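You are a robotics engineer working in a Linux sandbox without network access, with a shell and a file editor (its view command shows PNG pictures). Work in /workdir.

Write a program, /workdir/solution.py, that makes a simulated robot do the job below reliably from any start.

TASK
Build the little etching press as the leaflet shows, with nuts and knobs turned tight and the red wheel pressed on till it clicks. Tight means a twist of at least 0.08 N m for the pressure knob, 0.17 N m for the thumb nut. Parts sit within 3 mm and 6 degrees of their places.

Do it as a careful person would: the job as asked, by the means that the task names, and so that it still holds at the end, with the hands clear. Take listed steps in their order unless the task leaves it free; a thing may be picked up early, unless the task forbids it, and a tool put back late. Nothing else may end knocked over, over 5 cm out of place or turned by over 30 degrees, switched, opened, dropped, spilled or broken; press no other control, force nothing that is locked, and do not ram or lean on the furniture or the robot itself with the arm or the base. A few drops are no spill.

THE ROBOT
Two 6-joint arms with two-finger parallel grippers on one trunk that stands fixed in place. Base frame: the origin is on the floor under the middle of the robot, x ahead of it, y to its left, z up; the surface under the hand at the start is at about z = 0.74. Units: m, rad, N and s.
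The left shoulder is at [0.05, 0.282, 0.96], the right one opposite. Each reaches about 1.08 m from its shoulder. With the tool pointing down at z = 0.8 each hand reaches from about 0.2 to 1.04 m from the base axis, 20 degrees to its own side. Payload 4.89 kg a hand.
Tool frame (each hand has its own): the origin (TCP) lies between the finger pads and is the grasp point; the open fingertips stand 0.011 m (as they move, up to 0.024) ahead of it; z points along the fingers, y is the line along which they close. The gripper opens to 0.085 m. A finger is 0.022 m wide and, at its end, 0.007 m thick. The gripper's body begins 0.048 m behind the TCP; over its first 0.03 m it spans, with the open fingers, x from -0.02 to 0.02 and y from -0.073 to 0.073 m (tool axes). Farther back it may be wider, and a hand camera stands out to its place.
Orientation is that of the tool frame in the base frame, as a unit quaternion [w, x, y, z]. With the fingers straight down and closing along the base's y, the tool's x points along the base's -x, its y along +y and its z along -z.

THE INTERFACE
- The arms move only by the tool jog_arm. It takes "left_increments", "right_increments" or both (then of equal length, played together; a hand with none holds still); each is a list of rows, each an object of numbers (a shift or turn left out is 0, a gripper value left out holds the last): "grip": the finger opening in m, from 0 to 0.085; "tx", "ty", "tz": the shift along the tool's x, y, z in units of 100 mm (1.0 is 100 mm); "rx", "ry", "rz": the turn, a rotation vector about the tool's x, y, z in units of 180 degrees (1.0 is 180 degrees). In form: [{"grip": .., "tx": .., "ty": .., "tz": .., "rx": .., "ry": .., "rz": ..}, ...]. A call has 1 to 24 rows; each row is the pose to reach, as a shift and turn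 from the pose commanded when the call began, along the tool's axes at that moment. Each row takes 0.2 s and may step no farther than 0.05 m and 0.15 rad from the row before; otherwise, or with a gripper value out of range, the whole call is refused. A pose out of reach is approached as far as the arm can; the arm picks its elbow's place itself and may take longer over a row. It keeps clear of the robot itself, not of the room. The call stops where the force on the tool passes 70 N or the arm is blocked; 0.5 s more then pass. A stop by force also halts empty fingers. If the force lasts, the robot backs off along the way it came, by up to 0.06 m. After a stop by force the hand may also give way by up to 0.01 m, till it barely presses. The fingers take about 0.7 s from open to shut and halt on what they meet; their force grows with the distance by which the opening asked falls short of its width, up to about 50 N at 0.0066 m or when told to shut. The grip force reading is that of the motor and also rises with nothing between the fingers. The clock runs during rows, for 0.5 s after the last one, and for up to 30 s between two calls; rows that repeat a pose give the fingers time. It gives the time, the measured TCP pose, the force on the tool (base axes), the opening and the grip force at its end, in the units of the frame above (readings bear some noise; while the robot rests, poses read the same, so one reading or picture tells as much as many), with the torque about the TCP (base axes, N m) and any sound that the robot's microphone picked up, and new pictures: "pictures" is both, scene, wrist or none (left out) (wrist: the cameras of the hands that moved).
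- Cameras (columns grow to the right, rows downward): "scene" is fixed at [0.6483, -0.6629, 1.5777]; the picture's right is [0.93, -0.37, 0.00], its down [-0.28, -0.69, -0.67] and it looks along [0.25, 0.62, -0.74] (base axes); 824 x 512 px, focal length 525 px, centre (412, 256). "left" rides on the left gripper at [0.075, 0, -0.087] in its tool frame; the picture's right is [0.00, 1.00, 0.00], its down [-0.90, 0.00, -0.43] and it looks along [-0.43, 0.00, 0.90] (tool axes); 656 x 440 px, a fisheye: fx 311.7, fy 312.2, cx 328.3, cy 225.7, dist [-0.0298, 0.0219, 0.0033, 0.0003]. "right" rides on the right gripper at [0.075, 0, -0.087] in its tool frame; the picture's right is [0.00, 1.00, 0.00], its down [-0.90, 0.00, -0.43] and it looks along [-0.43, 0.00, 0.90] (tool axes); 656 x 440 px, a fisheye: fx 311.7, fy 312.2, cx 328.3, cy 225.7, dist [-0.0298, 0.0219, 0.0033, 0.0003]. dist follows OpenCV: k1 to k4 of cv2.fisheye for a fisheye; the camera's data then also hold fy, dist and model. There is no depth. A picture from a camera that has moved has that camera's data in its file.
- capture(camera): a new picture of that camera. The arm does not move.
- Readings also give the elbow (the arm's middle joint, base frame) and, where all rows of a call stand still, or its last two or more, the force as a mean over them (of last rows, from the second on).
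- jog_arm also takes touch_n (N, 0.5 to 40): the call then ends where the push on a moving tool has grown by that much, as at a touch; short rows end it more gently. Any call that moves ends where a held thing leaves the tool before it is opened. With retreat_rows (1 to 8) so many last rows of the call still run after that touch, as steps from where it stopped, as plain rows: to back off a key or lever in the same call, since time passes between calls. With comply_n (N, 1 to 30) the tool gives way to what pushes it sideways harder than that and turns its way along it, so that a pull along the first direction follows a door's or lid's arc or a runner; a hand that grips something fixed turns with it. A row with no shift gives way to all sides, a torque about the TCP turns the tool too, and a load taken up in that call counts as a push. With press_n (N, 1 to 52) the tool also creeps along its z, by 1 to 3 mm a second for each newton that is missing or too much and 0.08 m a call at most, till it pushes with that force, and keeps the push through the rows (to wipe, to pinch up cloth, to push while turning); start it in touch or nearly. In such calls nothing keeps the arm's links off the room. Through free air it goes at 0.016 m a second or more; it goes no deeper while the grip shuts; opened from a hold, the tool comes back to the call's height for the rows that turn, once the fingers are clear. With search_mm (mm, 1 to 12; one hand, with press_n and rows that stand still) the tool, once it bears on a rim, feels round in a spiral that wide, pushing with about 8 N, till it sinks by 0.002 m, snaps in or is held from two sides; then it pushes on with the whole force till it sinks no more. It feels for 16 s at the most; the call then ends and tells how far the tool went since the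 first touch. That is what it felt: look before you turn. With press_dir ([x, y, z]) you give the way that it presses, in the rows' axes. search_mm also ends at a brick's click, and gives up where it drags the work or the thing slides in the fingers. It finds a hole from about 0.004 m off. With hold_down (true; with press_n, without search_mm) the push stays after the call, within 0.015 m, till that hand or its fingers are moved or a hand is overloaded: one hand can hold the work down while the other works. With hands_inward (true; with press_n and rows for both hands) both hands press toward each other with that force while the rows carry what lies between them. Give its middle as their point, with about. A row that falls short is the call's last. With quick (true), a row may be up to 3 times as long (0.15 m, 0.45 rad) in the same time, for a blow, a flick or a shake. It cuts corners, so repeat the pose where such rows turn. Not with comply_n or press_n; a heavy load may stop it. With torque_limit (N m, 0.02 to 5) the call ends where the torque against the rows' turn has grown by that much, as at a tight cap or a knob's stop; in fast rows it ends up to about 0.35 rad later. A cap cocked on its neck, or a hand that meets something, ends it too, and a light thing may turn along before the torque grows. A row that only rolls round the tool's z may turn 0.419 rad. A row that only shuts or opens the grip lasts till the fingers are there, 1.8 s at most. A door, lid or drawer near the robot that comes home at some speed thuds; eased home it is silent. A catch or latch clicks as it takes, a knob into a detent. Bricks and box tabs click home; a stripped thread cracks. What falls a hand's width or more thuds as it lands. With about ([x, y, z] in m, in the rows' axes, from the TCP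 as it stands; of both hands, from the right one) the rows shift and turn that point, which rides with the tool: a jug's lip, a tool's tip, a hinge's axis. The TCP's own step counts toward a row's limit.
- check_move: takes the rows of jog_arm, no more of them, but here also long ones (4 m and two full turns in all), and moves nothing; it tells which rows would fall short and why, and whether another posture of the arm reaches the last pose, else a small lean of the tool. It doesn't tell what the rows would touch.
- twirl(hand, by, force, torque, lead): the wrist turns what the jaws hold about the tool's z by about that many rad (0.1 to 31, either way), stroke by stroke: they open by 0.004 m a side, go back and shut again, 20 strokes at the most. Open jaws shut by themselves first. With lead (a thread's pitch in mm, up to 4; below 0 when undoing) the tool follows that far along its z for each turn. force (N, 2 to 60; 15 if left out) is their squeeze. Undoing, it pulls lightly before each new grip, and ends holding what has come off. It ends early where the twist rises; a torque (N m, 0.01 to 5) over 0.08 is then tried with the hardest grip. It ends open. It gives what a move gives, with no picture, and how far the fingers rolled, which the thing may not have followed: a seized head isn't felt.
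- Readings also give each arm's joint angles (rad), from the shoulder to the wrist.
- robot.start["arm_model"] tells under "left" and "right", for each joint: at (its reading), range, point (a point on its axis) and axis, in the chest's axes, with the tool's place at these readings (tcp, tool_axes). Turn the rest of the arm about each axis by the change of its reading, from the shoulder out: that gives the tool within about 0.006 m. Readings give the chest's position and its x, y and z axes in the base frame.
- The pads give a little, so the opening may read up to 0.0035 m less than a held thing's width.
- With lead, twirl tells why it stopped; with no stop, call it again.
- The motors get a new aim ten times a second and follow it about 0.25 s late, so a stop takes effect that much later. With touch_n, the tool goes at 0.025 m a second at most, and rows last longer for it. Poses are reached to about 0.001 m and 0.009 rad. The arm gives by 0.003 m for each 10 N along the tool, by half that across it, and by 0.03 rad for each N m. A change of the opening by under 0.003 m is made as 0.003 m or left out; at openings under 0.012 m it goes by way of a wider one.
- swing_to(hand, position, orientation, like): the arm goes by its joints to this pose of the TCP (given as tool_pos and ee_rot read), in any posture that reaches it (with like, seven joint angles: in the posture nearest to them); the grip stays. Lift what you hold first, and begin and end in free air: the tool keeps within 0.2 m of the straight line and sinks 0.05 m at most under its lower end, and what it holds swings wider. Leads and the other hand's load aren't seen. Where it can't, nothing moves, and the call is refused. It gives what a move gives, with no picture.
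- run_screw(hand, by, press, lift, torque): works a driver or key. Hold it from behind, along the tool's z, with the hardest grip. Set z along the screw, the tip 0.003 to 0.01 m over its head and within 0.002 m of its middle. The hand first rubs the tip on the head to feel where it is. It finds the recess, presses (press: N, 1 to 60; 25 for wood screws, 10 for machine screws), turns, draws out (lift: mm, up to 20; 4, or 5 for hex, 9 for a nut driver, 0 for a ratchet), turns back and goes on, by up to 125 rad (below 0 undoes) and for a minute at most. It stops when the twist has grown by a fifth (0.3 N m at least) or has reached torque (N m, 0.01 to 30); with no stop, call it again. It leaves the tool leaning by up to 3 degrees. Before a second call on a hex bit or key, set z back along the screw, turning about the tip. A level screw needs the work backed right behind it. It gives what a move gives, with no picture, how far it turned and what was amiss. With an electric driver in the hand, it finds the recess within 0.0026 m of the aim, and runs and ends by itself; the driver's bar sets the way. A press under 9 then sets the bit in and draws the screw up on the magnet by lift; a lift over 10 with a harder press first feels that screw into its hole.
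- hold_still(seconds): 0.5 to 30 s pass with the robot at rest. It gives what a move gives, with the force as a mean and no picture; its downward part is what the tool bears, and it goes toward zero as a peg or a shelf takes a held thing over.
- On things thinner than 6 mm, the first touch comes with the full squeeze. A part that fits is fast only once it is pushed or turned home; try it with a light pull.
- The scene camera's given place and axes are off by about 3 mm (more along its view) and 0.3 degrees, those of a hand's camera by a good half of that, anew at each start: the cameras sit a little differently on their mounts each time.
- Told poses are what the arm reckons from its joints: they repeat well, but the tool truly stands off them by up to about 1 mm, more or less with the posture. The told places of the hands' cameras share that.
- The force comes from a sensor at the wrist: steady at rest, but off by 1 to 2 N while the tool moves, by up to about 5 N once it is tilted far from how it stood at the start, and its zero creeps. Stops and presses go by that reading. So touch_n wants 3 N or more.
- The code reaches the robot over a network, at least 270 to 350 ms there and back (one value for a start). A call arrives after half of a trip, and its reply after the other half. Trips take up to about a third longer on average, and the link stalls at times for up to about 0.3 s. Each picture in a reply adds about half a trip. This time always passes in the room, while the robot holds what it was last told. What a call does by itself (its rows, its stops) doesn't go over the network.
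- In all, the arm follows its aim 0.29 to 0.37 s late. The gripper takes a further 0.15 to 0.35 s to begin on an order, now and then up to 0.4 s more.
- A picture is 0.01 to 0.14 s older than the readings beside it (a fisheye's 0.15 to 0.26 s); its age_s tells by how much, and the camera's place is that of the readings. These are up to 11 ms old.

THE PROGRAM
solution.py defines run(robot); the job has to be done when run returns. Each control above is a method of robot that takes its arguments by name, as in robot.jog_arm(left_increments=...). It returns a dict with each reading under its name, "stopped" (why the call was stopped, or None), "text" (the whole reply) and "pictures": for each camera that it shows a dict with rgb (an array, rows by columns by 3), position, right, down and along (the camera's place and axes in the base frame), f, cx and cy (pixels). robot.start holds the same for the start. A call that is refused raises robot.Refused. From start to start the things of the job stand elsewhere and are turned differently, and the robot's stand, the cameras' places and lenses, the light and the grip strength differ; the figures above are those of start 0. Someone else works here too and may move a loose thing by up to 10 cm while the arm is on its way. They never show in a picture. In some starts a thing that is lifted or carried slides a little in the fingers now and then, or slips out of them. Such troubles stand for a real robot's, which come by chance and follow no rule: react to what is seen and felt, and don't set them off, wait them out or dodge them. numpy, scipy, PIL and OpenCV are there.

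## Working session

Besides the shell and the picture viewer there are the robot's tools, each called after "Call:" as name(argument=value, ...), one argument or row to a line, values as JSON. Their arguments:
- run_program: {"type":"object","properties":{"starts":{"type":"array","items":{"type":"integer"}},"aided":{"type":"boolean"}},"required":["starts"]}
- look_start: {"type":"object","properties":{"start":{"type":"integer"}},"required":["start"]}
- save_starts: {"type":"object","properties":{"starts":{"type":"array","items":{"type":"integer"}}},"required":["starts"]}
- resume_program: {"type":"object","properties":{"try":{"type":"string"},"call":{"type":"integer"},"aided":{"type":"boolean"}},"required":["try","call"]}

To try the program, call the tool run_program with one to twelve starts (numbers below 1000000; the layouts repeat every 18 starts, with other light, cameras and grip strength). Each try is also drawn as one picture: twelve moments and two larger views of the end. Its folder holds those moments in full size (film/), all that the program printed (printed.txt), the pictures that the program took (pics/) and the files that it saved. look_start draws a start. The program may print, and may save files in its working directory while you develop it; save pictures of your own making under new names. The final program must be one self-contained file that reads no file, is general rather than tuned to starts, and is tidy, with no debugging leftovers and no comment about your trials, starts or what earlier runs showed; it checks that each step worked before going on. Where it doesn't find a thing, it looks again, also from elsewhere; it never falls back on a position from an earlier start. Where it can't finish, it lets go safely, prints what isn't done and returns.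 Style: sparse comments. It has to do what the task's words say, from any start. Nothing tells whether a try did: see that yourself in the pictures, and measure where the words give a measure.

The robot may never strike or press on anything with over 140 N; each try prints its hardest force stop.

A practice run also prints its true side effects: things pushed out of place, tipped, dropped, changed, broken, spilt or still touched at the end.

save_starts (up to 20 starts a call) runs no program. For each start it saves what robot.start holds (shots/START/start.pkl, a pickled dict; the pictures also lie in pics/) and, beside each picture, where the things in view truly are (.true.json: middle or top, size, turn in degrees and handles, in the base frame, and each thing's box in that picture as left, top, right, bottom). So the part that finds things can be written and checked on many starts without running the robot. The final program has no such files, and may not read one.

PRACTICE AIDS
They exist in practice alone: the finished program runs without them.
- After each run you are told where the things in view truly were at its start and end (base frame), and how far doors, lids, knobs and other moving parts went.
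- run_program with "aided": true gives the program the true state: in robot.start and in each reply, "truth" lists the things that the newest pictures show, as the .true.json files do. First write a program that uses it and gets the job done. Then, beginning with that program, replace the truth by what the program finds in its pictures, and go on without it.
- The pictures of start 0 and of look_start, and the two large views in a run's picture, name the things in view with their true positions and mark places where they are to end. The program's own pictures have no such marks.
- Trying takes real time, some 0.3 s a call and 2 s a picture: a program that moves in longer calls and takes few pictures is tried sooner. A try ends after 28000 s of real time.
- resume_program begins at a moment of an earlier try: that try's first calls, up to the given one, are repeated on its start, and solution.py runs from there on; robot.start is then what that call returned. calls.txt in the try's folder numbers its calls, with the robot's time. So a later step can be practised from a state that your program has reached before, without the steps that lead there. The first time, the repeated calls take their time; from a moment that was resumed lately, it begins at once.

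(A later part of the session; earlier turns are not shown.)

```bash
cd /workdir; cat src/g_bench.py src/h_hand.py
```

```text
# ---------------------------------------------------------------- the bench

class Bench:
    """The arms, the board (B), the press (P) and the parts, as far as they are known."""

    def __init__(self, robot):
        self.B, self.P, self.parts, self.surveys = None, None, [], 0
        self.arms = [Arm(robot, name) for name in ("left", "right")]

    def loose(self, kind=None):
        return [part for part in self.parts if not part.built and kind in (None, part.kind)]

    def press(self, *without):
        return sum((part.shape for part in self.parts if part.built and part not in without), BASE.at(self.P))

    def things(self, *without):
        return sum((p.shape for p in self.loose() if p not in without), FURNITURE.at(self.B) + self.press(*without))

    def room(self, *without):
        if self.B is None:
            return Room(Shape([box((560, 1500), 900, (700, 915), "rack")]))
        return Room(self.things(*without) + KEEP_OUT.at(self.B))

    def travel(self, arm, goal, opening=None, look=False):
        """Takes the hand to a pose through free air."""
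        if goal is None:
            raise Trouble("a place is out of reach")
        opening = arm.opening if opening is None else opening
        width = opening if arm.part is None else arm.width
        room = self.room(arm.part)
        if not arm.part and opening > arm.opening and room.clearance(arm.aim, opening) < 3 * MM:
            lift(arm, Z * 0.03)
        path = route(arm, room, goal, width, 0.04 if arm.part is None else 0.03)
        stopped = arm.follow(path + [goal] * (2 if look else 0), None if arm.part else opening, look)
        if stopped:
            raise Trouble(f"the {arm.name} arm was {stopped}")
        return arm.view() if look else None

    def park(self, arm):
        rest = pose((0.42, -0.56 * arm.side, 1.02), DOWN)
        if gap(arm.T, rest)[0] > 0.02:
            self.travel(arm, rest)

    def other(self, arm):
        return self.arms[self.arms[0] is arm]

    def go(self, arm, goal, opening=None, look=False):
        self.park(self.other(arm))
        return self.travel(arm, goal, opening, look)

    def survey(self):
        """Pictures of the whole work area from above; each survey takes them from other places."""
        views, R = [], turn(Z, (0, 30, -30)[self.surveys % 3]) @ DOWN
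        for arm, ys in zip(self.arms, ((0.40, 0.24, 0.08), (-0.40, -0.24, -0.08))):
            spots = [(x, y + stagger - 0.04 * (self.surveys % 2))
                     for x, stagger, order in ((0.63, -0.03, 1), (0.73, 0.03, -1), (0.82, 0, 1)) for y in ys[::order]]
            shots = [self.go(arm, arm.drawn_in(pose((x, y, 0.965), R)), WIDE_OPEN, True) for x, y in spots]
            views += shots if self.surveys else arm.calibrate(shots)
        self.surveys += 1
        return views

    def take_stock(self, kinds, step):
        """Surveys the bench till a loose part of each of these kinds is known, three times at the most."""
        for _ in range(3):
            views = self.survey()
            if self.B is None:
                self.B = self.P = spot_press(views)
                if self.B is None:
                    continue
            self.parts = [part for part in self.parts if part.built or self.still_there(views, part)]
            missing = collections.Counter(kinds) - collections.Counter(part.kind for part in self.loose())
            if missing:
                known = sum((part.shape for part in self.loose()), self.press())
                self.parts += find_parts(views, self.B, list(missing.elements()), known)
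            if len(self.loose(step.kind)) < kinds.count(step.kind):
                self.look_in_seat(views, step)
            note("stock", len(self.loose()), len(kinds), [k.name for k in missing] if len(missing) < 6 else "", survey=views)
            if len(self.loose()) >= len(kinds):
                return

    def still_there(self, views, part):
        views, others = best_views(views, part.middle, 6), self.things(part).near(part.middle, 0.2)
        if len(views) < 2:
            return False
        settle(views, part, others, self.B)
        edges, coloured, _ = judge(views, part, others, self.B)
        return coloured and edges > 0.4

    def look_in_seat(self, views, step):
        """Looks whether a missing part has dropped into its seat."""
        part = Part(step.kind, self.P @ step.seat)
        views, others = best_views(views, part.middle, 5), self.things()
        if len(views) > 1 and not clashes(part, others):
            part.T = refit(views, part.kind, self.sight(views, part) @ step.seat, step.play, others)[0]
            edges, coloured, _ = judge(views, part, others, self.B)
            note("in seat", edges, coloured, (inverse(self.P) @ part.T)[:3, 3] / MM)
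            if coloured and edges > 0.3:
                part.way = self.P[:3, :3] @ step.way
                self.parts.append(part)

    def sight(self, views, part):
        """The pose of the press as these views show it around a part. Follows the press if it has slid."""
        centre = pose(part.middle)
        shape = self.press(part).at(inverse(centre))
        slight = np.vstack([twist((X, Y, Z), (Z,), 0.7, 0.15), twist((), (X, Y), 0, 0.1)])
        T, support = fit(views, shape, centre, slight, part.shape, (5, 3))
        if support < 0.35:
            starts = [shifted(centre, np.array([x, y, 0]) * MM) for x in (-6, 0, 6, 12) for y in (-6, 0, 6)]
            found = [fit(views, shape, S, twist((X, Y), (Z,), 3, 1.5), part.shape, (8, 5, 3), 4 * MM) for S in starts]
            S, better = max(found, key=lambda f: f[1])
            note("press lost", support, better, (S[:3, 3] - centre[:3, 3]) / MM)
            if better > support + 0.12:
                self.follow_press(S @ inverse(centre) @ self.P, 1)
                return self.P
        note("press", support, (T[:3, 3] - centre[:3, 3]) / MM, np.degrees(rotvec(T[:3, :3])), (self.P[:3, 3] - self.B[:3, 3]) / MM)
        seen = T @ inverse(centre) @ self.P
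        if support > 0.35:
            self.follow_press(seen, 0.4)
        return seen

    def follow_press(self, seen, share):
        """Lets the known press slide on the board, by a share of the way to where it is seen."""
        yaw = rotvec(seen[:3, :3] @ self.P[:3, :3].T) * Z
        P = nudge(self.P, share * np.r_[(seen - self.P)[:3, 3] * [1, 1, 0], yaw])
        for part in self.parts:
            if part.built:
                part.T = P @ inverse(self.P) @ part.T
        self.P = P

    def free_places(self, part, rest):
        """For the spots on the board with the most room, the best first: the poses in which a part can lie there."""
        spots = np.array([(x, y, -12) for x in range(-190, 0, 10) for y in range(-380, 380, 10)]) * MM
        others = Shape(s for s in self.things(part).solids if s[4] not in ("table", "wood")).at(inverse(self.B))
        beside_press = np.maximum(-spots[:, 0] - 0.06, np.abs(spots[:, 1]) - 0.11)
        room = np.minimum(others.distance(spots + Z * 0.004), beside_press * 0.7)
        rim = np.minimum(spots[:, 0] + 0.205, 0.4 - np.abs(spots[:, 1]))
        worth = np.minimum(room, 0.075) + np.minimum(rim, 0.045) - 0.02 * np.abs(spots[:, 1])
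        skin, spins = part.kind.shape.skin(9 * MM), part.kind.alike[::len(part.kind.alike) // 12 or 1]
        for _ in range(4):
            best = spots[worth.argmax()]
            worth[np.linalg.norm(spots - best, axis=1) < 0.06] = -np.inf
            poses = [pose(best, turn(Z, yaw)) @ rest for yaw in range(0, 360, 30)]
            yield [self.B @ T @ S for T in poses if others.distance(apply(T, skin)).min() > 0.01
                   and floor_under(apply(T, skin)).min() == BOARD_TOP for S in spins]


# ---------------------------------------------------------------- taking and leaving parts

def close_on(arm, part, grip, width):
    """Goes straight to a part that lies ahead of the open hand and shuts the fingers on it, or else backs out."""
    hand, start, opening = part.T @ grip, arm.aim, arm.opening
    ahead = unit(start[:3, 3] - hand[:3, 3])
    path = arm.line(shifted(hand, ahead * min(0.02, gap(start, hand)[0]))) + [hand]
    for _ in range(2):
        if not arm.follow(path, touch_n=8) or gap(arm.T, hand)[0] < 2.5 * MM:
            break
        path = arm.line(hand)
    else:
        arm.move(start, 0.02)
        raise Trouble("the fingers met something on their way to it")
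    arm.grip(width - 0.01 if part.kind.racked else 0)
    note("closed", arm.width / MM, width / MM, (arm.T[:3, 3] - hand[:3, 3]) / MM, arm.force)
    if not -3.5 * MM < arm.width - width < 2.5 * MM:
        arm.grip(opening)
        arm.move(start, 0.02)
        raise Trouble("the fingers did not take it as they should")
    missed = (inverse(hand) @ arm.T)[:3, 3] * [1, 0, 1]
    arm.part, part.grip, part.width = part, grip @ pose(missed), width


def pick(bench, part, plan):
    arm, visit, others = plan.arm, plan.visits[0], bench.things(part).near(part.middle, 0.25)
    view = bench.go(arm, shifted(visit.T @ plan.grip, visit.way), visit.opening, look=True)
    T, support = refit([view], part.kind, visit.T, twist((X, Y), (Z,), 2, 2), others)
    note("hover", part.kind.name, support, (T[:3, 3] - visit.T[:3, 3]) / MM, np.degrees(gap(T, visit.T)[1]), view=view, shapes=[part.kind.shape.at(T)], others=bench.things(part))
    if support < 0.5 and len(part.kind.ups) > 1 and part.kind is not FRAME:
        other, better = best_rest(view, part, others, bench.B)
        note("rests", better)
        if better > max(support + 0.1, 0.33):
            part.T = other
            raise Mistaken("it lies otherwise than it seemed")
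    if support > 0.24 and gap(T, visit.T)[0] < 5 * MM:
        part.T = T
    elif part.doubted:
        part.T = visit.T
    else:
        part.doubted = True
        raise Trouble("it is not where it was")
    part.origin, part.planned = visit._replace(T=part.T), plan.grip
    arm.move(shifted(part.T @ plan.grip, visit.way))
    close_on(arm, part, plan.grip, plan.width)
    lift(arm, visit.way)


def lift(arm, way):
    """Draws the hand out in a straight line."""
    stopped = arm.move(shifted(arm.aim, way), 0.015)
    if stopped:
        raise Trouble(f"the {arm.name} arm was {stopped}")


def holds(arm):
    return arm.part is not None and arm.width > arm.part.width - 5 * MM


def measure_grip(bench, arm, view):
    """Measures how the part sits in the fingers."""
    part, (x, y, z) = arm.part, view.tool[:3, :3].T
    if not holds(arm):
        raise Trouble("it slipped out of the fingers")
    centre, others = pose(view.tool[:3, 3] + z * 0.01), bench.things(part)
    guess = inverse(centre) @ view.tool @ inverse(part.grip)
    shape, freedom = part.kind.shape.at(guess), np.vstack([twist((x, z), (y,), 1.5, 2), twist((y,), (x, z), 0.4, 0.3)])
    slides = [np.zeros(6)] + [np.r_[(a * x + b * z) * 0.004, c * y * 0.12]
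                              for a, b, c in itertools.product((-1, 0, 1), (0, 1, 2), (-1, 0, 1)) if (a + b + c) % 2]
    found = [fit([view], shape, nudge(centre, s), freedom, others, (8, 4, 3), 1.5 * MM) for s in slides]
    T, support = max(found, key=lambda f: f[1] + 0.06 * (f is found[0]))
    part.T = (T if support > 0.2 else centre) @ guess
    part.grip = inverse(part.T) @ view.tool
    note("held", support, found[0][1], (T[:3, 3] - centre[:3, 3]) @ view.tool[:3, :3] / MM, np.degrees(rotvec(T[:3, :3])) @ view.tool[:3, :3], view=view, shapes=[part.shape])


def still_suits(bench, arm, visit):
    """Whether the hand can leave its part there with the grip that it now has."""
    part = arm.part
    far, wide = gap(part.planned, part.grip)
    stop = Stop([visit.T], visit.way, (visit.opening - part.width,), -0.5 * MM)
    return far < 2.5 * MM and wide < 0.05 or bool(
        plan_grip([arm], bench.room(part), (part.grip[None], np.array([part.width]), 0), [stop]))


def bring(bench, arm, visit):
    """Takes the held part to just outside its way in, and measures the grip. Gives the view from there."""
    outside = shifted(visit.T @ arm.part.grip, visit.way + unit(visit.way) * 0.012)
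    view = bench.go(arm, arm.drawn_in(outside), look=True)
    measure_grip(bench, arm, view)
    return view


def lower(arm, seat, way, slack=2.2 * MM):
    """Brings the held part home along its way, feeling round where it catches. Tells whether it got there."""
    hand, out = seat @ arm.part.grip, unit(way)
    arm.move(shifted(hand, way))
    left, searches = np.linalg.norm(way), [3, 4]
    for _ in range(9):
        ahead = (arm.aim[:3, 3] - hand[:3, 3]) @ out
        stopped = arm.move(shifted(arm.aim, -out * (ahead + 0.004)), 0.01, touch_n=12 if arm.part.kind.size > 0.05 else 8)
        before, left = left, (arm.T[:3, 3] - hand[:3, 3]) @ out
        note("lowered", stopped and stopped[30:70], (arm.T[:3, 3] - hand[:3, 3]) / MM, arm.force, arm.torque)
        if not holds(arm):
            raise Trouble("it slipped out of the fingers")
        if left < slack:
            return True
        if "blocked" in (stopped or ""):
            break
        if before - left < 1.5 * MM:
            if not searches:
                break
            arm.press(-out, 10, search_mm=searches.pop(0))
            note("searched", (arm.T[:3, 3] - hand[:3, 3]) / MM, arm.force, arm.reply["stopped"])
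    lift(arm, way - out * left)
    return False


def wag(arm):
    """Swings the far end of a long part to and fro while tipping it down, so that it drops between its guides."""
    start, pivot = arm.aim, apply(arm.aim, Z * tip_of(arm.width))
    far = unit((apply(arm.aim @ inverse(arm.part.grip), arm.part.kind.middle) - pivot) * [1, 1, 0])
    yaws = 1.8 * np.sin(np.linspace(0, 3 * np.pi, 19))
    path = [turned(start, turn(Z, yaw) @ turn(np.cross(Z, far), 0.7 + 0.1 * k), pivot) for k, yaw in enumerate(yaws)]
    arm.follow(path + path[-1:])
    note("wagged", (arm.T - start)[:3, 3] / MM, np.degrees(rotvec(arm.T[:3, :3] @ start[:3, :3].T)), arm.force, arm.torque)


def release(arm, visit):
    part, arm.part = arm.part, None
    part.T, part.way, part.doubted = arm.T @ inverse(part.grip), visit.way, False
    arm.grip(visit.opening)
    arm.move(shifted(arm.aim, visit.way), 0.02)


def set_down(bench, arm, visit):
    """Leaves the held part on the bench."""
    part = arm.part
    for slack in (2.2, 5, 12):
        part.grip = part.planned
        bring(bench, arm, visit)
        if not still_suits(bench, arm, visit):
            part.grip = part.planned
        if lower(arm, visit.T, visit.way, slack * MM):
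            release(arm, visit)
            part.T = shifted(part.T, Z * (visit.T[2, 3] - part.T[2, 3]))
            return
    raise Trouble("it cannot be set down")
```

```bash
cd /workdir; cat src/i_screw.py src/j_build.py
```

```text
# ---------------------------------------------------------------- turning nuts and knobs

class Stroke:
    """A grip on a nut or knob, and the angles between which the hand can turn with it."""

    def __init__(self, arm, grip, width, first, last):
        self.arm, self.grip, self.width, self.first, self.last = arm, grip, width, first, last
        self.loose, self.upright = width + 0.009, grip[2, 2] < -0.995

    def hand(self, seat, degrees):
        return seat @ pose(R=turn(Z, degrees)) @ self.grip

    def path(self, seat, start, end, step, lead=0.0):
        return [self.hand(shifted(seat, Z * lead * (a - start) / 360), a)
                for a in np.linspace(start, end, int(abs(end - start) / step) + 2)[1:]]

    def angle(self, seat):
        """Where in its sweep the hand stands."""
        middle = (self.first + self.last) / 2
        return middle + np.degrees(rotvec(self.arm.T[:3, :3] @ self.hand(seat, middle)[:3, :3].T))[2]

    def go_back(self, seat, closing=None):
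        """Opens the fingers and turns back to the start of the sweep."""
        back = self.path(seat, self.angle(seat), self.first, 24 if self.upright else 16)
        self.arm.follow([self.arm.aim] + back + back[-1:] * 2, self.loose, closing=closing, quick=True)

    def twist(self, seat):
        """How hard the thread resists the hand, about its own axis."""
        return (self.arm.torque + np.cross(self.arm.T[:3, 3] - seat[:3, 3], self.arm.force))[2]


def plan_stroke(arms, room, kind, seat):
    """The arm and grip with the best sweep about a seat, or None."""
    grips, widths, costs = grips_of(kind)
    angles = np.arange(-360, 361, 10)
    spins = np.array([seat @ pose(R=turn(Z, a)) for a in angles])

    def longest(ok):
        runs = [list(run) for good, run in itertools.groupby(range(len(ok)), lambda k: ok[k]) if good]
        run = max(runs, key=len, default=[0])
        extra = max(0, len(run) - 31) // 2
        return run[extra:extra + 31]

    def worth(option):
        return option[0] + 40 / len(longest(option[3]))

    options = []
    for arm, g in itertools.product(arms, np.nonzero(grips[:, 2, 2] < -0.75)[0]):
        ease = strain(arm, spins @ grips[g], Z * 0.02)
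        roll = np.abs(arm.joints_for(spins @ grips[g])[:, 5])
        off_axis = np.linalg.norm(grips[g][:2, 3]) / 0.01
        options.append([costs[g] + off_axis + 0.3 * ease.min(), arm, g, np.isfinite(ease) & (roll < 2.7), False])
    for _ in range(60):
        best = min(options, key=worth)
        _, arm, g, ok, checked = best
        run = longest(ok)
        if len(run) < 5:
            break
        if checked:
            return Stroke(arm, grips[g], widths[g], angles[run[-1]], angles[run[0]])
        for k in np.nonzero(ok[:36])[0]:
            if min(room.clearance(spins[k] @ grips[g], widths[g] + more) for more in (0, 0.009)) < 1.3 * MM:
                ok[k::36] = False
        best[4] = True
    return None


def tighten(stroke, seat, torque):
    """Turns on in small steps with the hardest grip. Gives the turns made, and whether the twist came up to this torque.

    A twist counts only by as much as it drops when the fingers let go."""
    arm = stroke.arm
    stroke.go_back(seat)
    zero, tight = stroke.twist(seat), False
    for degrees in np.arange(stroke.first - 3, stroke.last, -3.5)[:18]:
        if arm.opening:
            arm.grip(0)
        arm.follow([stroke.hand(seat, degrees)] * 2)
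        loaded = stroke.twist(seat)
        note("tighten", stroke.first - degrees, loaded - zero, arm.force, arm.reply.get("heard"))
        if loaded - zero > torque:
            arm.grip(stroke.loose)
            zero = stroke.twist(seat)
            note("let go", loaded - zero, arm.force)
            tight = loaded - zero > 0.9 * torque
            if tight:
                break
    return (stroke.first - degrees) / 360, tight


def screw_down(bench, part, step):
    """Turns down a nut or knob that stands on its thread. Gives the arm that did it, and whether it came tight."""
    stroke = plan_stroke(bench.arms, bench.room(part), part.kind, bench.P @ step.home)
    if stroke is None:
        raise Trouble("no hand can turn it")
    arm, height = stroke.arm, (inverse(bench.P) @ part.T)[2, 3] - step.home[2, 3]
    standing = shifted(step.home, Z * height)
    note("stroke plan", arm.name, angle(stroke.grip[:3, 2], -Z), stroke.grip[:3, 3] / MM, stroke.first, stroke.last)
    view = bench.go(arm, arm.drawn_in(shifted(stroke.hand(bench.P @ standing, stroke.first), Z * 0.03)), stroke.loose, True)
    guess = bench.sight([view], part) @ standing
    seat, support = refit([view], part.kind, guess, twist((X, Y), (), 0.7), bench.things(part), (5, 3))
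    note("standing", support, (seat[:3, 3] - guess[:3, 3]) / MM, view=view, shapes=[part.kind.shape.at(seat)], others=bench.things(part))
    seat = pose((seat if support > 0.3 else guess)[:3, 3], bench.P[:3, :3])
    arm.move(shifted(stroke.hand(seat, stroke.first), Z * 0.02))
    arm.move(stroke.hand(seat, stroke.first), 0.015, touch_n=8)
    turns, tight = height / step.pitch, False
    while turns > -3 and not tight:
        stroke.go_back(seat, stroke.width - 0.0055)
        lead, pace = step.pitch * (turns > 0), 24 if stroke.upright else 11
        free_to = max(stroke.last, stroke.first - 360 * max(0, turns - 0.1))
        path = stroke.path(seat, stroke.first, free_to, pace, lead)
        if free_to > stroke.last:
            path += stroke.path(shifted(seat, Z * lead * (free_to - stroke.first) / 360), free_to, stroke.last, 7, lead)
        stopped = arm.follow(path, torque_limit=0.1, quick=True)
        done = max(stroke.first - stroke.angle(seat), 20) / 360
        turns, seat = turns - done, shifted(seat, -Z * lead * done)
        note("stroke", turns, arm.width / MM, arm.force, stroke.twist(seat), stopped and stopped[30:70], arm.reply.get("heard"))
        if stopped and turns < 0.6:
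            done, tight = tighten(stroke, seat, step.torque)
            turns -= done
    arm.grip(stroke.loose)
    arm.move(shifted(arm.aim, Z * 0.025), 0.02)
    return arm, tight


# ---------------------------------------------------------------- building

class Step:
    """A part's place in the press and the straight way to it, in mm.

    A nut or knob comes to rest short of its place; it has a pitch, and a torque to reach."""

    def __init__(self, kind, place, way, short=0.0, pitch=0.0, torque=0.0):
        self.kind, self.home, self.way = kind, pose(np.array(place) * MM), way * MM
        self.seat, self.pitch, self.torque = shifted(self.home, unit(way) * short * MM), pitch * MM, torque
        self.play = twist((X, Y), (Z,), 2, 1.5) if kind.racked else twist((unit(way),), (), 2)

    def stop(self, P):
        spare = (0.014, 0.007, 0.004) if self.kind.racked else (0.007, 0.004)
        return Stop(P @ self.seat @ self.kind.alike, P[:3, :3] @ self.way, spare)


STEPS = ([Step(FRAME, (x, 0, 0), Z * 153) for x in (45, -45)]
         + [Step(DRIVE_ROLLER, (0, 0, 34), Z * 99), Step(BED, (0, 0, 50), Z * 75),
            Step(GREY_FELT, (0, 0, 58), Z * 67), Step(CREAM_FELT, (0, 0, 63), Z * 62),
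            Step(TOP_ROLLER, (0, 0, 84), Z * 49)]
         + [Step(BLOCK, (x, 0, 90.3), Z * 35) for x in (45, -45)]
         + [Step(BAR, (x, 0, 119), Z * 33) for x in (45, -45)]
         + [Step(NUT, (j * 45, k * 40, 131), Z * 16, 5.8, 1.0, 0.27) for j, k in PAIRS[::-1]]
         + [Step(KNOB, (x, 0, 114), Z * 17, 7.2, 1.25, 0.19) for x in (45, -45)]
         + [Step(WHEEL, (-65, 0, 34), -X * 23)])


def pickup(part):
    return Stop(part.T @ part.kind.alike, part.way, (0.016, 0.008, 0.004))


def perched(view, T):
    """Whether the ends of the bed slant as they do when it lies on top of a guide."""
    ends = Wire(np.array([[(-26, y, 8), (26, y, 8)] for y in (-105, 105)]) * MM)
    flat, *rolled = (fit([view], ends, T @ pose(Z * abs(roll) / 2 * MM, turn(Y, roll)), twist((Y, Z), (), 2),
                         reaches=(5, 3), step=MM)[1] for roll in (0, 5.6, -5.6))
    note("perched", flat, *rolled)
    return max(rolled) > flat + 0.05


class Builder:
    def __init__(self, bench):
        self.bench, self.todo, self.failures, self.in_doubt = bench, list(STEPS), 0, True

    def choices(self, kind):
        """The grips of a kind; after a failure their order is shaken up."""
        grips, widths, costs = grips_of(kind)
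        return grips, widths, costs + np.random.default_rng(self.failures).random(len(costs)) * self.failures

    def room_at(self, step, part):
        """The room as it will be when a step is due."""
        earlier = (s.kind.shape.at(self.bench.P @ s.home) for s in self.todo[:self.todo.index(step)])
        return Room(sum(earlier, self.bench.things(part) + KEEP_OUT.at(self.bench.B)))

    def plan(self, room, part, *stops):
        return plan_grip(self.bench.arms, room, self.choices(part.kind), [pickup(part), *stops])

    def plan_aside(self, part):
        """A move to a free spot from where the part can go to its seat, or else one that at least turns it over."""
        bench, kind = self.bench, part.kind
        step = next(step for step in self.todo if step.kind is kind)
        room, later = bench.room(part), self.room_at(step, part)
        rests = [rest[0] for rest in rests_of(kind)][kind is KNOB:]
        other_rests = [rest for rest in rests if angle(rest[2, :3], part.T[2, :3]) > 45]
        for rest, final in [(rests[0], True)] + [(rest, False) for rest in other_rests]:
            for poses in bench.free_places(part, rest):
                for _ in range(3):
                    plan = poses and self.plan(room, part, Stop(poses, Z * HOVER, (0.012, 0.006)))
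                    if not plan:
                        break
                    there = Part(kind, plan.visits[1].T)
                    if not final or self.plan(later, there, step.stop(bench.P)):
                        return plan
                    poses = [T for T in poses if gap(T, there.T)[1] > 0.6]
        return None

    def move_aside(self, part):
        plan = self.plan_aside(part)
        if plan:
            note("aside", part.kind.name, plan.cost, plan.arm.name, [angle((v.T @ plan.grip)[:3, 2], -Z) for v in plan.visits], apply(inverse(self.bench.B), plan.visits[1].T[:3, 3]) / MM, angle(plan.visits[1].T[:3, 2], Z))
            pick(self.bench, part, plan)
            set_down(self.bench, plan.arm, plan.visits[1])
        return plan is not None

    def make_room(self):
        """Moves away the parts that the growing press would hem in."""
        for step in {step.kind: step for step in self.todo[2:]}.values():
            for part in self.bench.loose(step.kind):
                if BASE.at(self.bench.P).distance(part.middle[None])[0] < 0.06 and not part.kind.racked:
                    if not self.plan(self.room_at(step, part), part):
                        self.move_aside(part)

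    def choose(self, step):
        """The handiest part for a step and the plan for it. Rearranges the parts where there is none."""
        bench, moved = self.bench, []
        for _ in range(5):
            parts = bench.loose(step.kind)
            if not parts:
                raise Trouble("it is not to be seen")
            options = [(part, self.plan(bench.room(part), part, step.stop(bench.P))) for part in parts]
            part, plan = min(options, key=lambda option: option[1].cost if option[1] else np.inf)
            if plan:
                note("plan", part.kind.name, plan.cost, plan.arm.name, [round(angle((v.T @ plan.grip)[:3, 2], -Z)) for v in plan.visits], plan.grip[:3, 3] / MM, [round(v.opening / MM) for v in plan.visits])
                return part, plan
            neighbours = [p for p in bench.loose() if p not in parts + moved and p.kind.size < 0.11
                          and p.shape.distance(apply(part.T, part.kind.skin)).min() < 0.05]
            moved.append(next((p for p in parts + neighbours if self.move_aside(p)), None))
            if moved[-1] is None:
                break
        raise Trouble("no hand can get at it")

    def inspect(self, arm, part, place):
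        """The part's pose and that of its place as the hand's camera sees both; None if the part isn't there."""
        bench, views = self.bench, [arm.view()]
        for side in (1, -1, 0):
            part.T = bench.P @ place
            seat = bench.sight(views, part) @ place
            T, support = refit(views, part.kind, seat, self.todo[0].play, bench.things(part), (6, 4, 3))
            note("inspect", support, (T[:3, 3] - seat[:3, 3]) / MM, np.degrees(gap(T, seat)[1]), view=views[-1], shapes=[part.kind.shape.at(T)], others=bench.things(part))
            if support > 0.24:
                return T, seat
            if side:
                above = pose(seat[:3, 3] * [1, 1, 0] + [-0.03, side * 0.04, 0.97], DOWN)
                views = views[side > 0:] + [bench.go(arm, arm.drawn_in(above), WIDE_OPEN, True)]
        return None

    def insert(self, part, step, plan):
        """Puts the held part in its seat, and moves it again where it is seen to sit off."""
        bench, arm, visit = self.bench, plan.arm, plan.visits[1]
        place = inverse(bench.P) @ visit.T
        arm.clicked = bench.other(arm).clicked = False
        for _ in range(4):
            visit = visit._replace(T=bench.P @ place)
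            view = bring(bench, arm, visit)
            if not still_suits(bench, arm, visit):
                raise Trouble("it has slid too far in the fingers")
            if lower(arm, bench.sight([view], part) @ place, visit.way):
                break
        else:
            raise Trouble("it does not go in")
        for limit in (2.0, 2.2, 2.4, 2.6) if part.kind.racked else (2.8, 2.8):
            if step.kind is BED:
                wag(arm)
            release(arm, visit)
            seen = self.inspect(arm, part, place)
            if seen is None:
                raise Trouble("it is not to be seen in its seat")
            far, wide = gap(*seen)
            level = step.kind is not BED or not perched(arm.view(), seen[0])
            if far < limit * MM and wide < 0.045 and level or step.kind is WHEEL:
                part.T = bench.P @ place
                part.built = True
                return
            part.T, seat = (shifted(T, Z * (visit.T - seen[1])[2, 3]) for T in seen)
            bench.go(arm, shifted(part.T @ plan.grip, visit.way), visit.opening)
            close_on(arm, part, plan.grip, plan.width)
            lift(arm, unit(visit.way) * 0.008)
            if not lower(arm, seat, unit(visit.way) * 0.008):
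                break
        raise Trouble("it does not sit right")

    def fingertips_at(self, arm, spot, leans, way):
        """Brings the shut fingers, in the first lean that suits, along a way till their leading edge touches a spot."""
        spot, way = apply(self.bench.P, np.array(spot) * MM), self.bench.P[:3, :3] @ way
        for lean in leans:
            R = self.bench.P[:3, :3] @ lean @ DOWN
            edge = R @ [-11 * MM * np.sign(R[:, 0] @ way), 0, tip_of(0)]
            hand = pose(spot - edge, R)
            if arm.reaches(hand) and arm.reaches(shifted(hand, way)):
                self.bench.travel(arm, shifted(hand, way), 0.0)
                arm.move(shifted(hand, -unit(way) * 0.004), 0.015, touch_n=6)
                note("touched", (arm.T - hand)[:3, 3] / MM, arm.force, arm.reply.get("heard"))
                return
        raise Trouble("a place is out of reach")

    def press_on(self, part, step):
        """Pushes the wheel by its cap, harder and harder, till it clicks. The other hand keeps the press from sliding."""
        bench = self.bench
        (helper, arm), out = bench.arms, bench.P[:3, :3] @ unit(step.way)
        bench.park(helper)
        self.fingertips_at(arm, (-73.5, 0, 34), [turn(Y, -lean) for lean in (45, 38, 30)], -X * 0.025)
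        start, helping = arm.T[:3, 3], False
        for force in (16, 22, 28, 34, 40, 46, 52):
            if arm.clicked or (start - arm.T[:3, 3]) @ out > 0.012:
                break
            if force > 35 and not helping:
                leans = [turn(Y, -lean) @ turn(X, 8 * helper.side) for lean in (0, 8, 15, 22)]
                self.fingertips_at(helper, (0, -91 * helper.side, 58), leans, Z * 0.06)
                helper.press(-Z, 30, 6, hold_down=True)
                helping = True
            arm.press(-out, force, 4)
            note("pushed", force, (arm.T[:3, 3] - start) / MM, arm.force, arm.reply.get("heard"))
        lift(arm, out * 0.03)
        if helping:
            lift(helper, Z * 0.06)
        if not (arm.clicked or helper.clicked):
            bench.park(helper)
            arm.grip(WIDE_OPEN, look=True)
            if self.inspect(arm, part, step.seat) is None:
                bench.parts.remove(part)
            raise Trouble("it does not click")

    def install(self, step):
        bench = self.bench
        part = next((p for p in bench.parts if p.built and p.kind is step.kind
                     and gap(p.T, bench.P @ step.seat)[0] < 0.02), None)
        if part is None:
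            part, plan = self.choose(step)
            pick(bench, part, plan)
            self.insert(part, step, plan)
        if step.kind is WHEEL and not any(arm.clicked for arm in bench.arms):
            self.press_on(part, step)
        if step.pitch:
            arm, tight = screw_down(bench, part, step)
            seen = self.inspect(arm, part, step.home)
            if seen is None:
                bench.parts.remove(part)
                raise Trouble("it is not to be seen on its thread")
            if not tight or gap(*seen)[0] > 3 * MM:
                part.T = bench.P @ step.home @ inverse(seen[1]) @ seen[0]
                raise Trouble("it is not screwed down tight")

    def free_hands(self):
        """Puts back what a hand still holds, and takes the hands out of the way."""
        bench = self.bench
        for arm in bench.arms:
            if holds(arm):
                set_down(bench, arm, arm.part.origin)
            elif arm.part:
                bench.parts.remove(arm.part)
                arm.part = None
            elif arm.opening < arm.width - 0.002:
                arm.grip(arm.width + 0.008)
        for arm in bench.arms if bench.surveys else ():
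            try:
                bench.park(arm)
            except Trouble:
                arm.move(shifted(arm.aim, Z * 0.08), 0.02, touch_n=15)
                bench.park(arm)

    def build(self):
        bench = self.bench
        while self.todo and self.failures < 5:
            step = self.todo[0]
            try:
                if self.in_doubt:
                    self.free_hands()
                    bench.take_stock([s.kind for s in STEPS[len(bench.parts) - len(bench.loose()):]], step)
                    if bench.B is None:
                        raise Trouble("the base is not to be seen")
                    self.in_doubt = False
                    self.make_room()
                note("step", len(STEPS) - len(self.todo), builder=self)
                self.install(step)
                self.todo, self.failures = self.todo[1:], 0
            except Trouble as trouble:
                print(f"{step.kind.name}: {trouble}")
                note("trouble", builder=self)
                self.failures, self.in_doubt = self.failures + 1, not isinstance(trouble, Mistaken)

    def finish(self):
        """Leaves both hands empty and clear."""
        try:
            self.free_hands()
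        except Trouble as trouble:
            print(f"Clearing the hands: {trouble}")
            for arm in filter(holds, self.bench.arms):
                arm.move(shifted(arm.aim, -Z * (arm.aim[2, 3] - self.bench.B[2, 3] - TABLE_TOP)), touch_n=6)
                release(arm, Visit(None, Z * 0.08, arm.width + 0.008))


def run(robot):
    builder = Builder(Bench(robot))
    builder.build()
    builder.finish()
    print("Not done: " + ", ".join(step.kind.name for step in builder.todo) if builder.todo else "The press is built.")
```

```bash
cd /workdir/work; cat build.py devtools.py tail_full.py tail_part.py dev.py ed.py lg.sh mo.py t_pl.py
```

```text
"""python3 build.py [tail.py [state.pkl]] -> solution.py"""
import sys, glob, base64, zlib
src=''.join(open(f).read() for f in sorted(glob.glob('/workdir/src/[a-y]_*.py')))
if len(sys.argv)>1:
    blob=base64.b64encode(zlib.compress(open(sys.argv[2],'rb').read())).decode() if len(sys.argv)>2 else ''
    src+='\n\nSTATE=%r\n'%blob+open('/workdir/work/devtools.py').read()+'\n'+open(sys.argv[1]).read()
compile(src,'solution.py','exec')
open('/workdir/solution.py','w').write(src)
print(len(src.splitlines()),'lines')
import pickle, base64, zlib, time
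np.set_printoptions(precision=2,suppress=True,linewidth=170)
class Spy:
    def __init__(s,robot): s.robot=robot; s.start=robot.start; s.Refused=robot.Refused; s.n=0; s.loud=False; s.t=robot.start['time_s']
    def __getattr__(s,name):
        f=getattr(s.robot,name)
        def call(**kw):
            r=f(**kw); s.n+=1; s.t=r.get('time_s',s.t)
            if s.loud: print('   #',s.n,name,{k:(len(v) if isinstance(v,list) and 'incr' in k else v) for k,v in kw.items()},'\n     ',' | '.join(l for l in r['text'].splitlines() if not l.startswith(('chest','left_joint','right_joint','left_elbow','right_elbow','left joints','right joints','left_ee','right_ee','time_s')) and not l.startswith('left_' if 'right_increments' in kw or kw.get('hand')=='right' else 'right_')))
            return r
        return call
def pack_view(v): return dict(camera=getattr(v,'camera',None),T=v.T,tool=getattr(v,'tool',None),focal=v.focal,centre=v.centre,lens=v.lens,rgb=v.rgb.astype(np.uint8))
def overlay(view, shapes, zoom=3, pad=14, others=None, gamma=0.8, step=1.5e-3, size=(640,480)):
    pts=[view.project(s.outline(view,sum(shapes[:k]+shapes[k+1:],others) if others else (sum((shapes[:k]+shapes[k+1:])[1:],(shapes[:k]+shapes[k+1:])[0]) if len(shapes)>1 else None),step)[0]) for k,s in enumerate(shapes)]
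    allp=np.vstack(pts)
    if not len(allp): allp=np.array([[0,0],[655,439.]])
    lo=np.maximum(allp.min(0)-pad,0).astype(int); hi=np.minimum(allp.max(0)+pad,view.rgb.shape[1::-1]).astype(int)
    zoom=min(size[0]/(hi-lo)[0],size[1]/(hi-lo)[1],6)
    im=(255*(view.rgb[lo[1]:hi[1],lo[0]:hi[0]]/255)**gamma).astype(np.uint8)
    im=cv2.resize(im,None,fx=zoom,fy=zoom,interpolation=cv2.INTER_CUBIC)
    for k,p in enumerate(pts):
        for u in (p-lo+0.5)*zoom-0.5: cv2.circle(im,(int(u[0]*16),int(u[1]*16)),10,[(0,255,0),(255,0,255),(0,255,255),(255,0,0)][k%4],-1,cv2.LINE_AA,4)
    return im
SPY=[None]; COUNT=[0]; LOG=open('log.txt','w')
def note(*words,view=None,shapes=None,others=None,builder=None,survey=None):
    n=SPY[0].n if SPY[0] else 0
    t0=time.process_time()
    print(f'[{n} {SPY[0].t if SPY[0] else 0:.0f}s]',*[f'{w:.2f}' if isinstance(w,(float,np.floating)) else w for w in words],flush=True,file=LOG)
    if view is not None:
        COUNT[0]+=1
        cv2.imwrite(f'o_{n:03d}_{COUNT[0]:03d}_{words[0]}.jpg',overlay(view,shapes,others=others)[...,::-1],[1,92])
        pickle.dump(dict(pack_view(view),rgb=cv2.imencode('.jpg',view.rgb.astype(np.uint8),[1,97])[1],hand=view.hand.solids,shapes=[s.solids for s in shapes],others=others and others.solids),open(f'v_{n:03d}_{COUNT[0]:03d}_{words[0]}.pkl','wb'))
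    if builder is not None: dump(builder,'_'.join(map(str,words)))
    if survey is not None: pickle.dump([dict(pack_view(v),rgb=cv2.imencode('.jpg',v.rgb.astype(np.uint8),[1,97])[1]) for v in survey],open(f'survey_{n:03d}.pkl','wb'))
KINDS={k.name:k for k in (FRAME,DRIVE_ROLLER,TOP_ROLLER,BED,GREY_FELT,CREAM_FELT,BLOCK,BAR,NUT,KNOB,WHEEL)}
def dump(B,name):
    b=B.bench
    d=dict(P=b.P,B=b.B,surveys=b.surveys,todo=len(B.todo),failures=B.failures,in_doubt=B.in_doubt or name=='trouble',
           parts=[(p.kind.name,{k:(tuple(v) if k=='origin' and v else v) for k,v in p.__dict__.items() if k!='kind'}) for p in b.parts],
           arms=[dict(aim=a.aim,mount=a.mount,root=a.root,limits=a.limits,opening=a.opening,clicked=a.clicked,part=None if a.part is None else b.parts.index(a.part)) for a in b.arms],n=SPY[0].n)
    pickle.dump(d,open(f'st_{SPY[0].n:03d}_{name}.pkl','wb'))
def restore(robot,d=None):
    d=d or pickle.loads(zlib.decompress(base64.b64decode(STATE)))
    spy=SPY[0]=Spy(robot); spy.n=d['n']
    b=object.__new__(Bench); b.P,b.B,b.surveys=d['P'],d['B'],d['surveys']; b.parts=[]; b.arms=[]
    for name,v in d['parts']:
        p=Part(KINDS[name],None); p.__dict__.update(v); b.parts.append(p)
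        if p.origin: p.origin=Visit(*p.origin)
    for name,v in zip(('left','right'),d['arms']):
        a=object.__new__(Arm); a.robot,a.name,a.side=spy,name,1 if name=='right' else -1
        a.clicked=False; a.__dict__.update(v); a.part=None if v['part'] is None else b.parts[v['part']]; a.read(robot.start); b.arms.append(a)
    B=Builder(b); B.todo=STEPS[len(STEPS)-d['todo']:]; B.failures,B.in_doubt=d['failures'],d['in_doubt']
    return B
_run=run
_print=print
def print(*a,file=None,**k):
    _print(*a,**dict(k,flush=True),file=LOG)
    if file is None: _print(f'[{SPY[0].n}]',*a)
def run(robot):
    import traceback
    SPY[0]=Spy(robot)
    if STATE:
        B=restore(robot); globals()['Builder']=lambda bench: B; globals()['Bench']=lambda robot: None
    try: _run(SPY[0])
    except Exception: print('CRASH',traceback.format_exc()[-900:])
    print('cpu',round(time.process_time()),'time',SPY[0].t)
_run=run
_print=print
def print(*a,file=None,**k):
    _print(*a,**dict(k,flush=True),file=LOG)
    if file is None: _print(f'[{SPY[0].n}]',*a)
def run(robot):
    import traceback
    SPY[0]=Spy(robot)
    if STATE:
        B=restore(robot); globals()['Builder']=lambda bench: B; globals()['Bench']=lambda robot: None
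    try: _run(SPY[0])
    except Exception: print('CRASH',traceback.format_exc()[-900:])
    print('cpu',round(time.process_time()),'time',SPY[0].t)

_install=Builder.install
def install(self,step):
    if step.pitch: self.todo=self.todo[:1]; return
    _install(self,step)
Builder.install=install
import sys, json, glob, os, pickle, time
sys.path.insert(0,'/workdir/work')
from PIL import Image
from mont import mont
def _src(skip=()):
    return ''.join(open(f).read() for f in sorted(glob.glob('/workdir/src/[a-y]_*.py')))
open('/workdir/work/_all.py','w').write(_src())
from _all import *
import _all
np.set_printoptions(precision=2,suppress=True,linewidth=170)
def pic(p):
    p=p.replace('.png','')
    d=json.load(open(p+'.json')); d['rgb']=np.array(Image.open(p+'.png').convert('RGB')); return d
def lv(p): return View(pic(p))
def qpose(p,q): return pose(p,Rotation.from_quat(np.roll(q,-1)).as_matrix())
def overlay(view, shapes, zoom=3, pad=12, others=None, gamma=0.8, step=1.5e-3, size=None, centre=None):
    pts=[view.project(s.outline(view,others,step)[0]) for s in shapes]
    allp=np.vstack(pts)
    if not len(allp): allp=np.array([[0,0],[655,439.]])
    lo=np.maximum(allp.min(0)-pad,0).astype(int); hi=np.minimum(allp.max(0)+pad,view.rgb.shape[1::-1]).astype(int)
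    if size: zoom=min(size[0]/(hi-lo)[0],size[1]/(hi-lo)[1])
    im=(255*(view.rgb[lo[1]:hi[1],lo[0]:hi[0]]/255)**gamma).astype(np.uint8)
    im=cv2.resize(im,None,fx=zoom,fy=zoom,interpolation=cv2.INTER_CUBIC)
    for k,p in enumerate(pts):
        for u in (p-lo+0.5)*zoom-0.5: cv2.circle(im,(int(u[0]*16),int(u[1]*16)),14,[(0,255,0),(255,0,255),(0,255,255),(255,0,0)][k%4],-1,cv2.LINE_AA,4)
    return im

def ray(v,uv):
    uv=np.asarray(uv,float); q=(uv-v.centre)/v.focal
    r=np.linalg.norm(q,axis=-1,keepdims=True)+1e-12; t=r.copy()
    if v.lens is None: t=np.arctan(r)
    else:
        for _ in range(8): t=r/v.bend(t)
    return np.concatenate([q/r*np.sin(t),np.cos(t)],-1)@v.T[:3,:3].T
def on_plane(v,uv,k,val):
    d=ray(v,uv); return v.eye+d*((val-v.eye[k])/d[...,k])[...,None]
_K={}
def cal(run,hand,start):
    key=(run,hand)
    if key not in _K:
        s=pickle.load(open(f'/workdir/shots/{start}/start.pkl','rb'))
        H=qpose(s[hand+'_tool_pos'],s[hand+'_ee_rot'])
        v=View(s['pictures'][hand]).moved(inverse(H))
        C,sup=mount_error([v])
        _K[key]=(v.T,inverse(C)@v.T)
        print('cal',hand,C[:3,3]*1000,sup)
    return _K[key]
def cv(run,n,hand,start=0):
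    told,true=cal(run,hand,start)
    v=lv(f'/workdir/runs/{run}/pics/{n:03d}_{hand}')
    H=v.T@inverse(told); v.T=H@true; v.H=H
    return v
def grid(v,o,ex,ey,x0,x1,y0,y1,res,step=5,gain=1.3):
    o=np.asarray(o,float)*MM
    a,b=np.meshgrid(np.arange(x0,x1,res),np.arange(y1,y0,-res))
    m=v.project(o+(a[...,None]*np.asarray(ex)+b[...,None]*np.asarray(ey))*MM).astype(np.float32)
    im=np.clip(cv2.remap(v.rgb,m[...,0],m[...,1],cv2.INTER_CUBIC),0,255)
    im=(255*(im/255.)**(1/gain)).astype(np.uint8); ov=im.copy()
    for x in np.arange(np.ceil(x0/step)*step,x1,step):
        u=int(round((x-x0)/res)); cv2.line(ov,(u,0),(u,im.shape[0]),(0,255,255),1)
        if round(x/step)%2==0: cv2.putText(im,'%d'%round(x),(u+1,im.shape[0]-3),0,0.35,(255,0,0),1)
    for y in np.arange(np.ceil(y0/step)*step,y1,step):
        u=int(round((y1-y)/res)); cv2.line(ov,(0,u),(im.shape[1],u),(0,255,255),1)
        if round(y/step)%2==0: cv2.putText(im,'%d'%round(y),(1,u-1),0,0.35,(255,0,0),1)
    return cv2.addWeighted(im,0.75,ov,0.25,0)
def unpack(d):
    v=object.__new__(View); v.T,v.tool,v.focal,v.centre,v.lens=d['T'],d['tool'],d['focal'],d['centre'],d['lens']
    v.rgb=d['rgb']; v.soft=cv2.GaussianBlur(v.rgb.astype(np.uint16)*256,(0,0),0.7); v.hand=hand_at(d.get('width',0.085))[0].at(v.tool); return v
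def survey(run): return [unpack(d) for d in pickle.load(open(glob.glob(f'/workdir/runs/{run:03d}_*/survey.pkl')[0],'rb'))]
def loadv(f):
    f=glob.glob(f)[0]; d=pickle.load(open(f,'rb')); d['rgb']=cv2.imdecode(d['rgb'],1)
    v=unpack(d); v.hand=Shape(d['hand']); v.camera=d['camera']; v.shapes=[Shape(s) for s in d['shapes']]; v.others=d['others'] and Shape(d['others']); return v
def loadsv(f):
    out=[]
    for d in pickle.load(open(glob.glob(f)[0],'rb')):
        d['rgb']=cv2.imdecode(d['rgb'],1); v=unpack(d); v.camera=d['camera']; out.append(v)
    return out
KN={k.name:k for k in (FRAME,DRIVE_ROLLER,TOP_ROLLER,BED,GREY_FELT,CREAM_FELT,BLOCK,BAR,NUT,KNOB,WHEEL)}
def loadst(f):
    d=pickle.load(open(glob.glob(f)[0],'rb')); b=object.__new__(Bench); b.P,b.B,b.parts=d['P'],d['B'],[]
    for n,v in d['parts']:
        p=Part(KN[n],None); p.__dict__.update(v); b.parts.append(p)
    return b
_all.note=lambda *w,**k: print(*[f'{x:.2f}' if isinstance(x,(float,np.floating)) else x for x in w])
def sub(f,a,b,n=1):
    f='/workdir/'+f; s=open(f).read(); assert s.count(a)>=1,(f,a); open(f,'w').write(s.replace(a,b) if n==0 else s.replace(a,b,n))
def cut(f,a,b,new):
    f='/workdir/'+f; s=open(f).read(); i=s.index(a); j=s.index(b,i) if b else len(s); open(f,'w').write(s[:i]+new+s[j:])
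#!/bin/bash
# lg.sh run from_step to_step
awk "/\] step $2\$/{p=1} /\] step $3\$/{p=0} p" /workdir/runs/$1/log.txt | grep -v "\] found" | sed 's/ *the force on the tool changed by as mu[a-z]*/ TOUCH/;s/ *the torque grew by the amount asked; th[a-z]*/ TORQUE/;s/stopped in row . ([a-z]* hand): //;s/; the commanded.*//' | cut -c1-130
import sys,cv2,numpy as np
fs=sys.argv[3:]; cols=int(sys.argv[1]); W=int(sys.argv[2]); H=W*3//4; ims=[]
for f in fs:
    im=cv2.imread(f); s=min(W/im.shape[1],H/im.shape[0]); im=cv2.resize(im,None,fx=s,fy=s,interpolation=cv2.INTER_AREA)
    c=np.zeros((H,W,3),np.uint8); c[:im.shape[0],:im.shape[1]]=im[:H,:W]
    cv2.putText(c,'/'.join(f.split('/')[-2:])[-34:],(2,12),0,0.4,(0,0,255),1); ims.append(c)
while len(ims)%cols: ims.append(np.zeros((H,W,3),np.uint8))
cv2.imwrite('/tmp/m.png',np.vstack([np.hstack(ims[k:k+cols]) for k in range(0,len(ims),cols)]))
from dev import *
import _all
ALL=[FRAME,DRIVE_ROLLER,TOP_ROLLER,BED,GREY_FELT,CREAM_FELT,BLOCK,BAR,NUT,KNOB,WHEEL]
KN={k.name:k for k in ALL}
class Rb: pass
def setup(i):
    rb=Rb(); rb.start=pickle.load(open(f'/workdir/shots/{i%18}/start.pkl','rb')); b=Bench(rb); b.P=b.B=pickle.load(open(f'/tmp/P{i}.pkl','rb'))
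    b.parts=[Part(KN[n],T) for n,T in pickle.load(open(f'/tmp/F{i}.pkl','rb'))]; return b
LOG=[]
_all.note=lambda *w,**k: LOG.append(w)
def fake_pick(bench,part,plan):
    arm=plan.arm; part.T=plan.visits[0].T
    drive(bench,arm,shifted(part.T@plan.grip,plan.visits[0].way),plan.visits[0].opening)
    arm.part,part.grip,part.width,arm.width=part,plan.grip,plan.width,plan.width
def drive(bench,arm,goal,opening):
    other=bench.arms[bench.arms[0] is arm]; rest=pose((0.42,-0.56*other.side,1.02),DOWN)
    for a,g,o in ((other,rest,other.opening),(arm,goal,opening)):
        if gap(a.aim,g)[0]<0.001: continue
        try: LOG.append(('route',len(route(a,bench.room(a.part),g,o,0.04))))
        except Trouble: LOG.append(('NOROUTE',a.name,a.part and a.part.kind.name))
        a.aim=a.T=g; a.q=a.joints_for(g); a.opening=o
def fake_down(bench,arm,visit):
    part=arm.part
    drive(bench,arm,arm.drawn_in(shifted(visit.T@part.grip,visit.way+unit(visit.way)*0.012)),part.width)
    arm.aim=arm.T=shifted(visit.T@part.grip,visit.way); arm.opening=visit.opening
    part.T=visit.T; arm.part=None
_all.pick=fake_pick; _all.set_down=fake_down
if __name__=='__main__':
  for i in map(int,sys.argv[1:]):
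    b=setup(i); B=Builder(b); line=[]; t0=time.time()
    def flush(t):
        for w in LOG:
            if w[0]=='aside' or w[0]=='NOROUTE' or w[0]=='plan' and (w[2]>9 or time.time()-t>12): line.append(' '.join(f'{x:.1f}' if isinstance(x,float) else str(np.round(x) if isinstance(x,(list,np.ndarray)) else x) for x in w)+f' ({time.time()-t:.0f}s)')
        LOG.clear()
    B.make_room(); flush(t0)
    while B.todo:
        st=B.todo[0]; t=time.time()
        try:
            part,plan=B.choose(st); fake_pick(b,part,plan); fake_down(b,plan.arm,plan.visits[1])
        except Trouble as e:
            part=b.loose(st.kind)[0]; line.append(f'FAIL {st.kind.name} u{angle(part.T[:3,2],Z):.0f} {apply(inverse(b.P),part.middle)*1e3}: {e} ({time.time()-t:.0f}s)')
        part.T=b.P@st.home; part.built=True
        if st.pitch and os.environ.get('STROKE'):
            s=plan_stroke(b.arms,b.room(part),st.kind,part.T)
            line.append(f'stroke {st.home[:2,3]*1e3} '+('NONE' if s is None else f'{s.arm.name} lean {angle(s.grip[:3,2],-Z):.0f} {s.grip[:3,3]*1e3} sweep {s.first-s.last}'))
        flush(t); B.todo=B.todo[1:]
    print(i,b.P[1,3].round(2),f'{time.time()-t0:.0f}s',*['\n    '+l for l in line],flush=True)
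```

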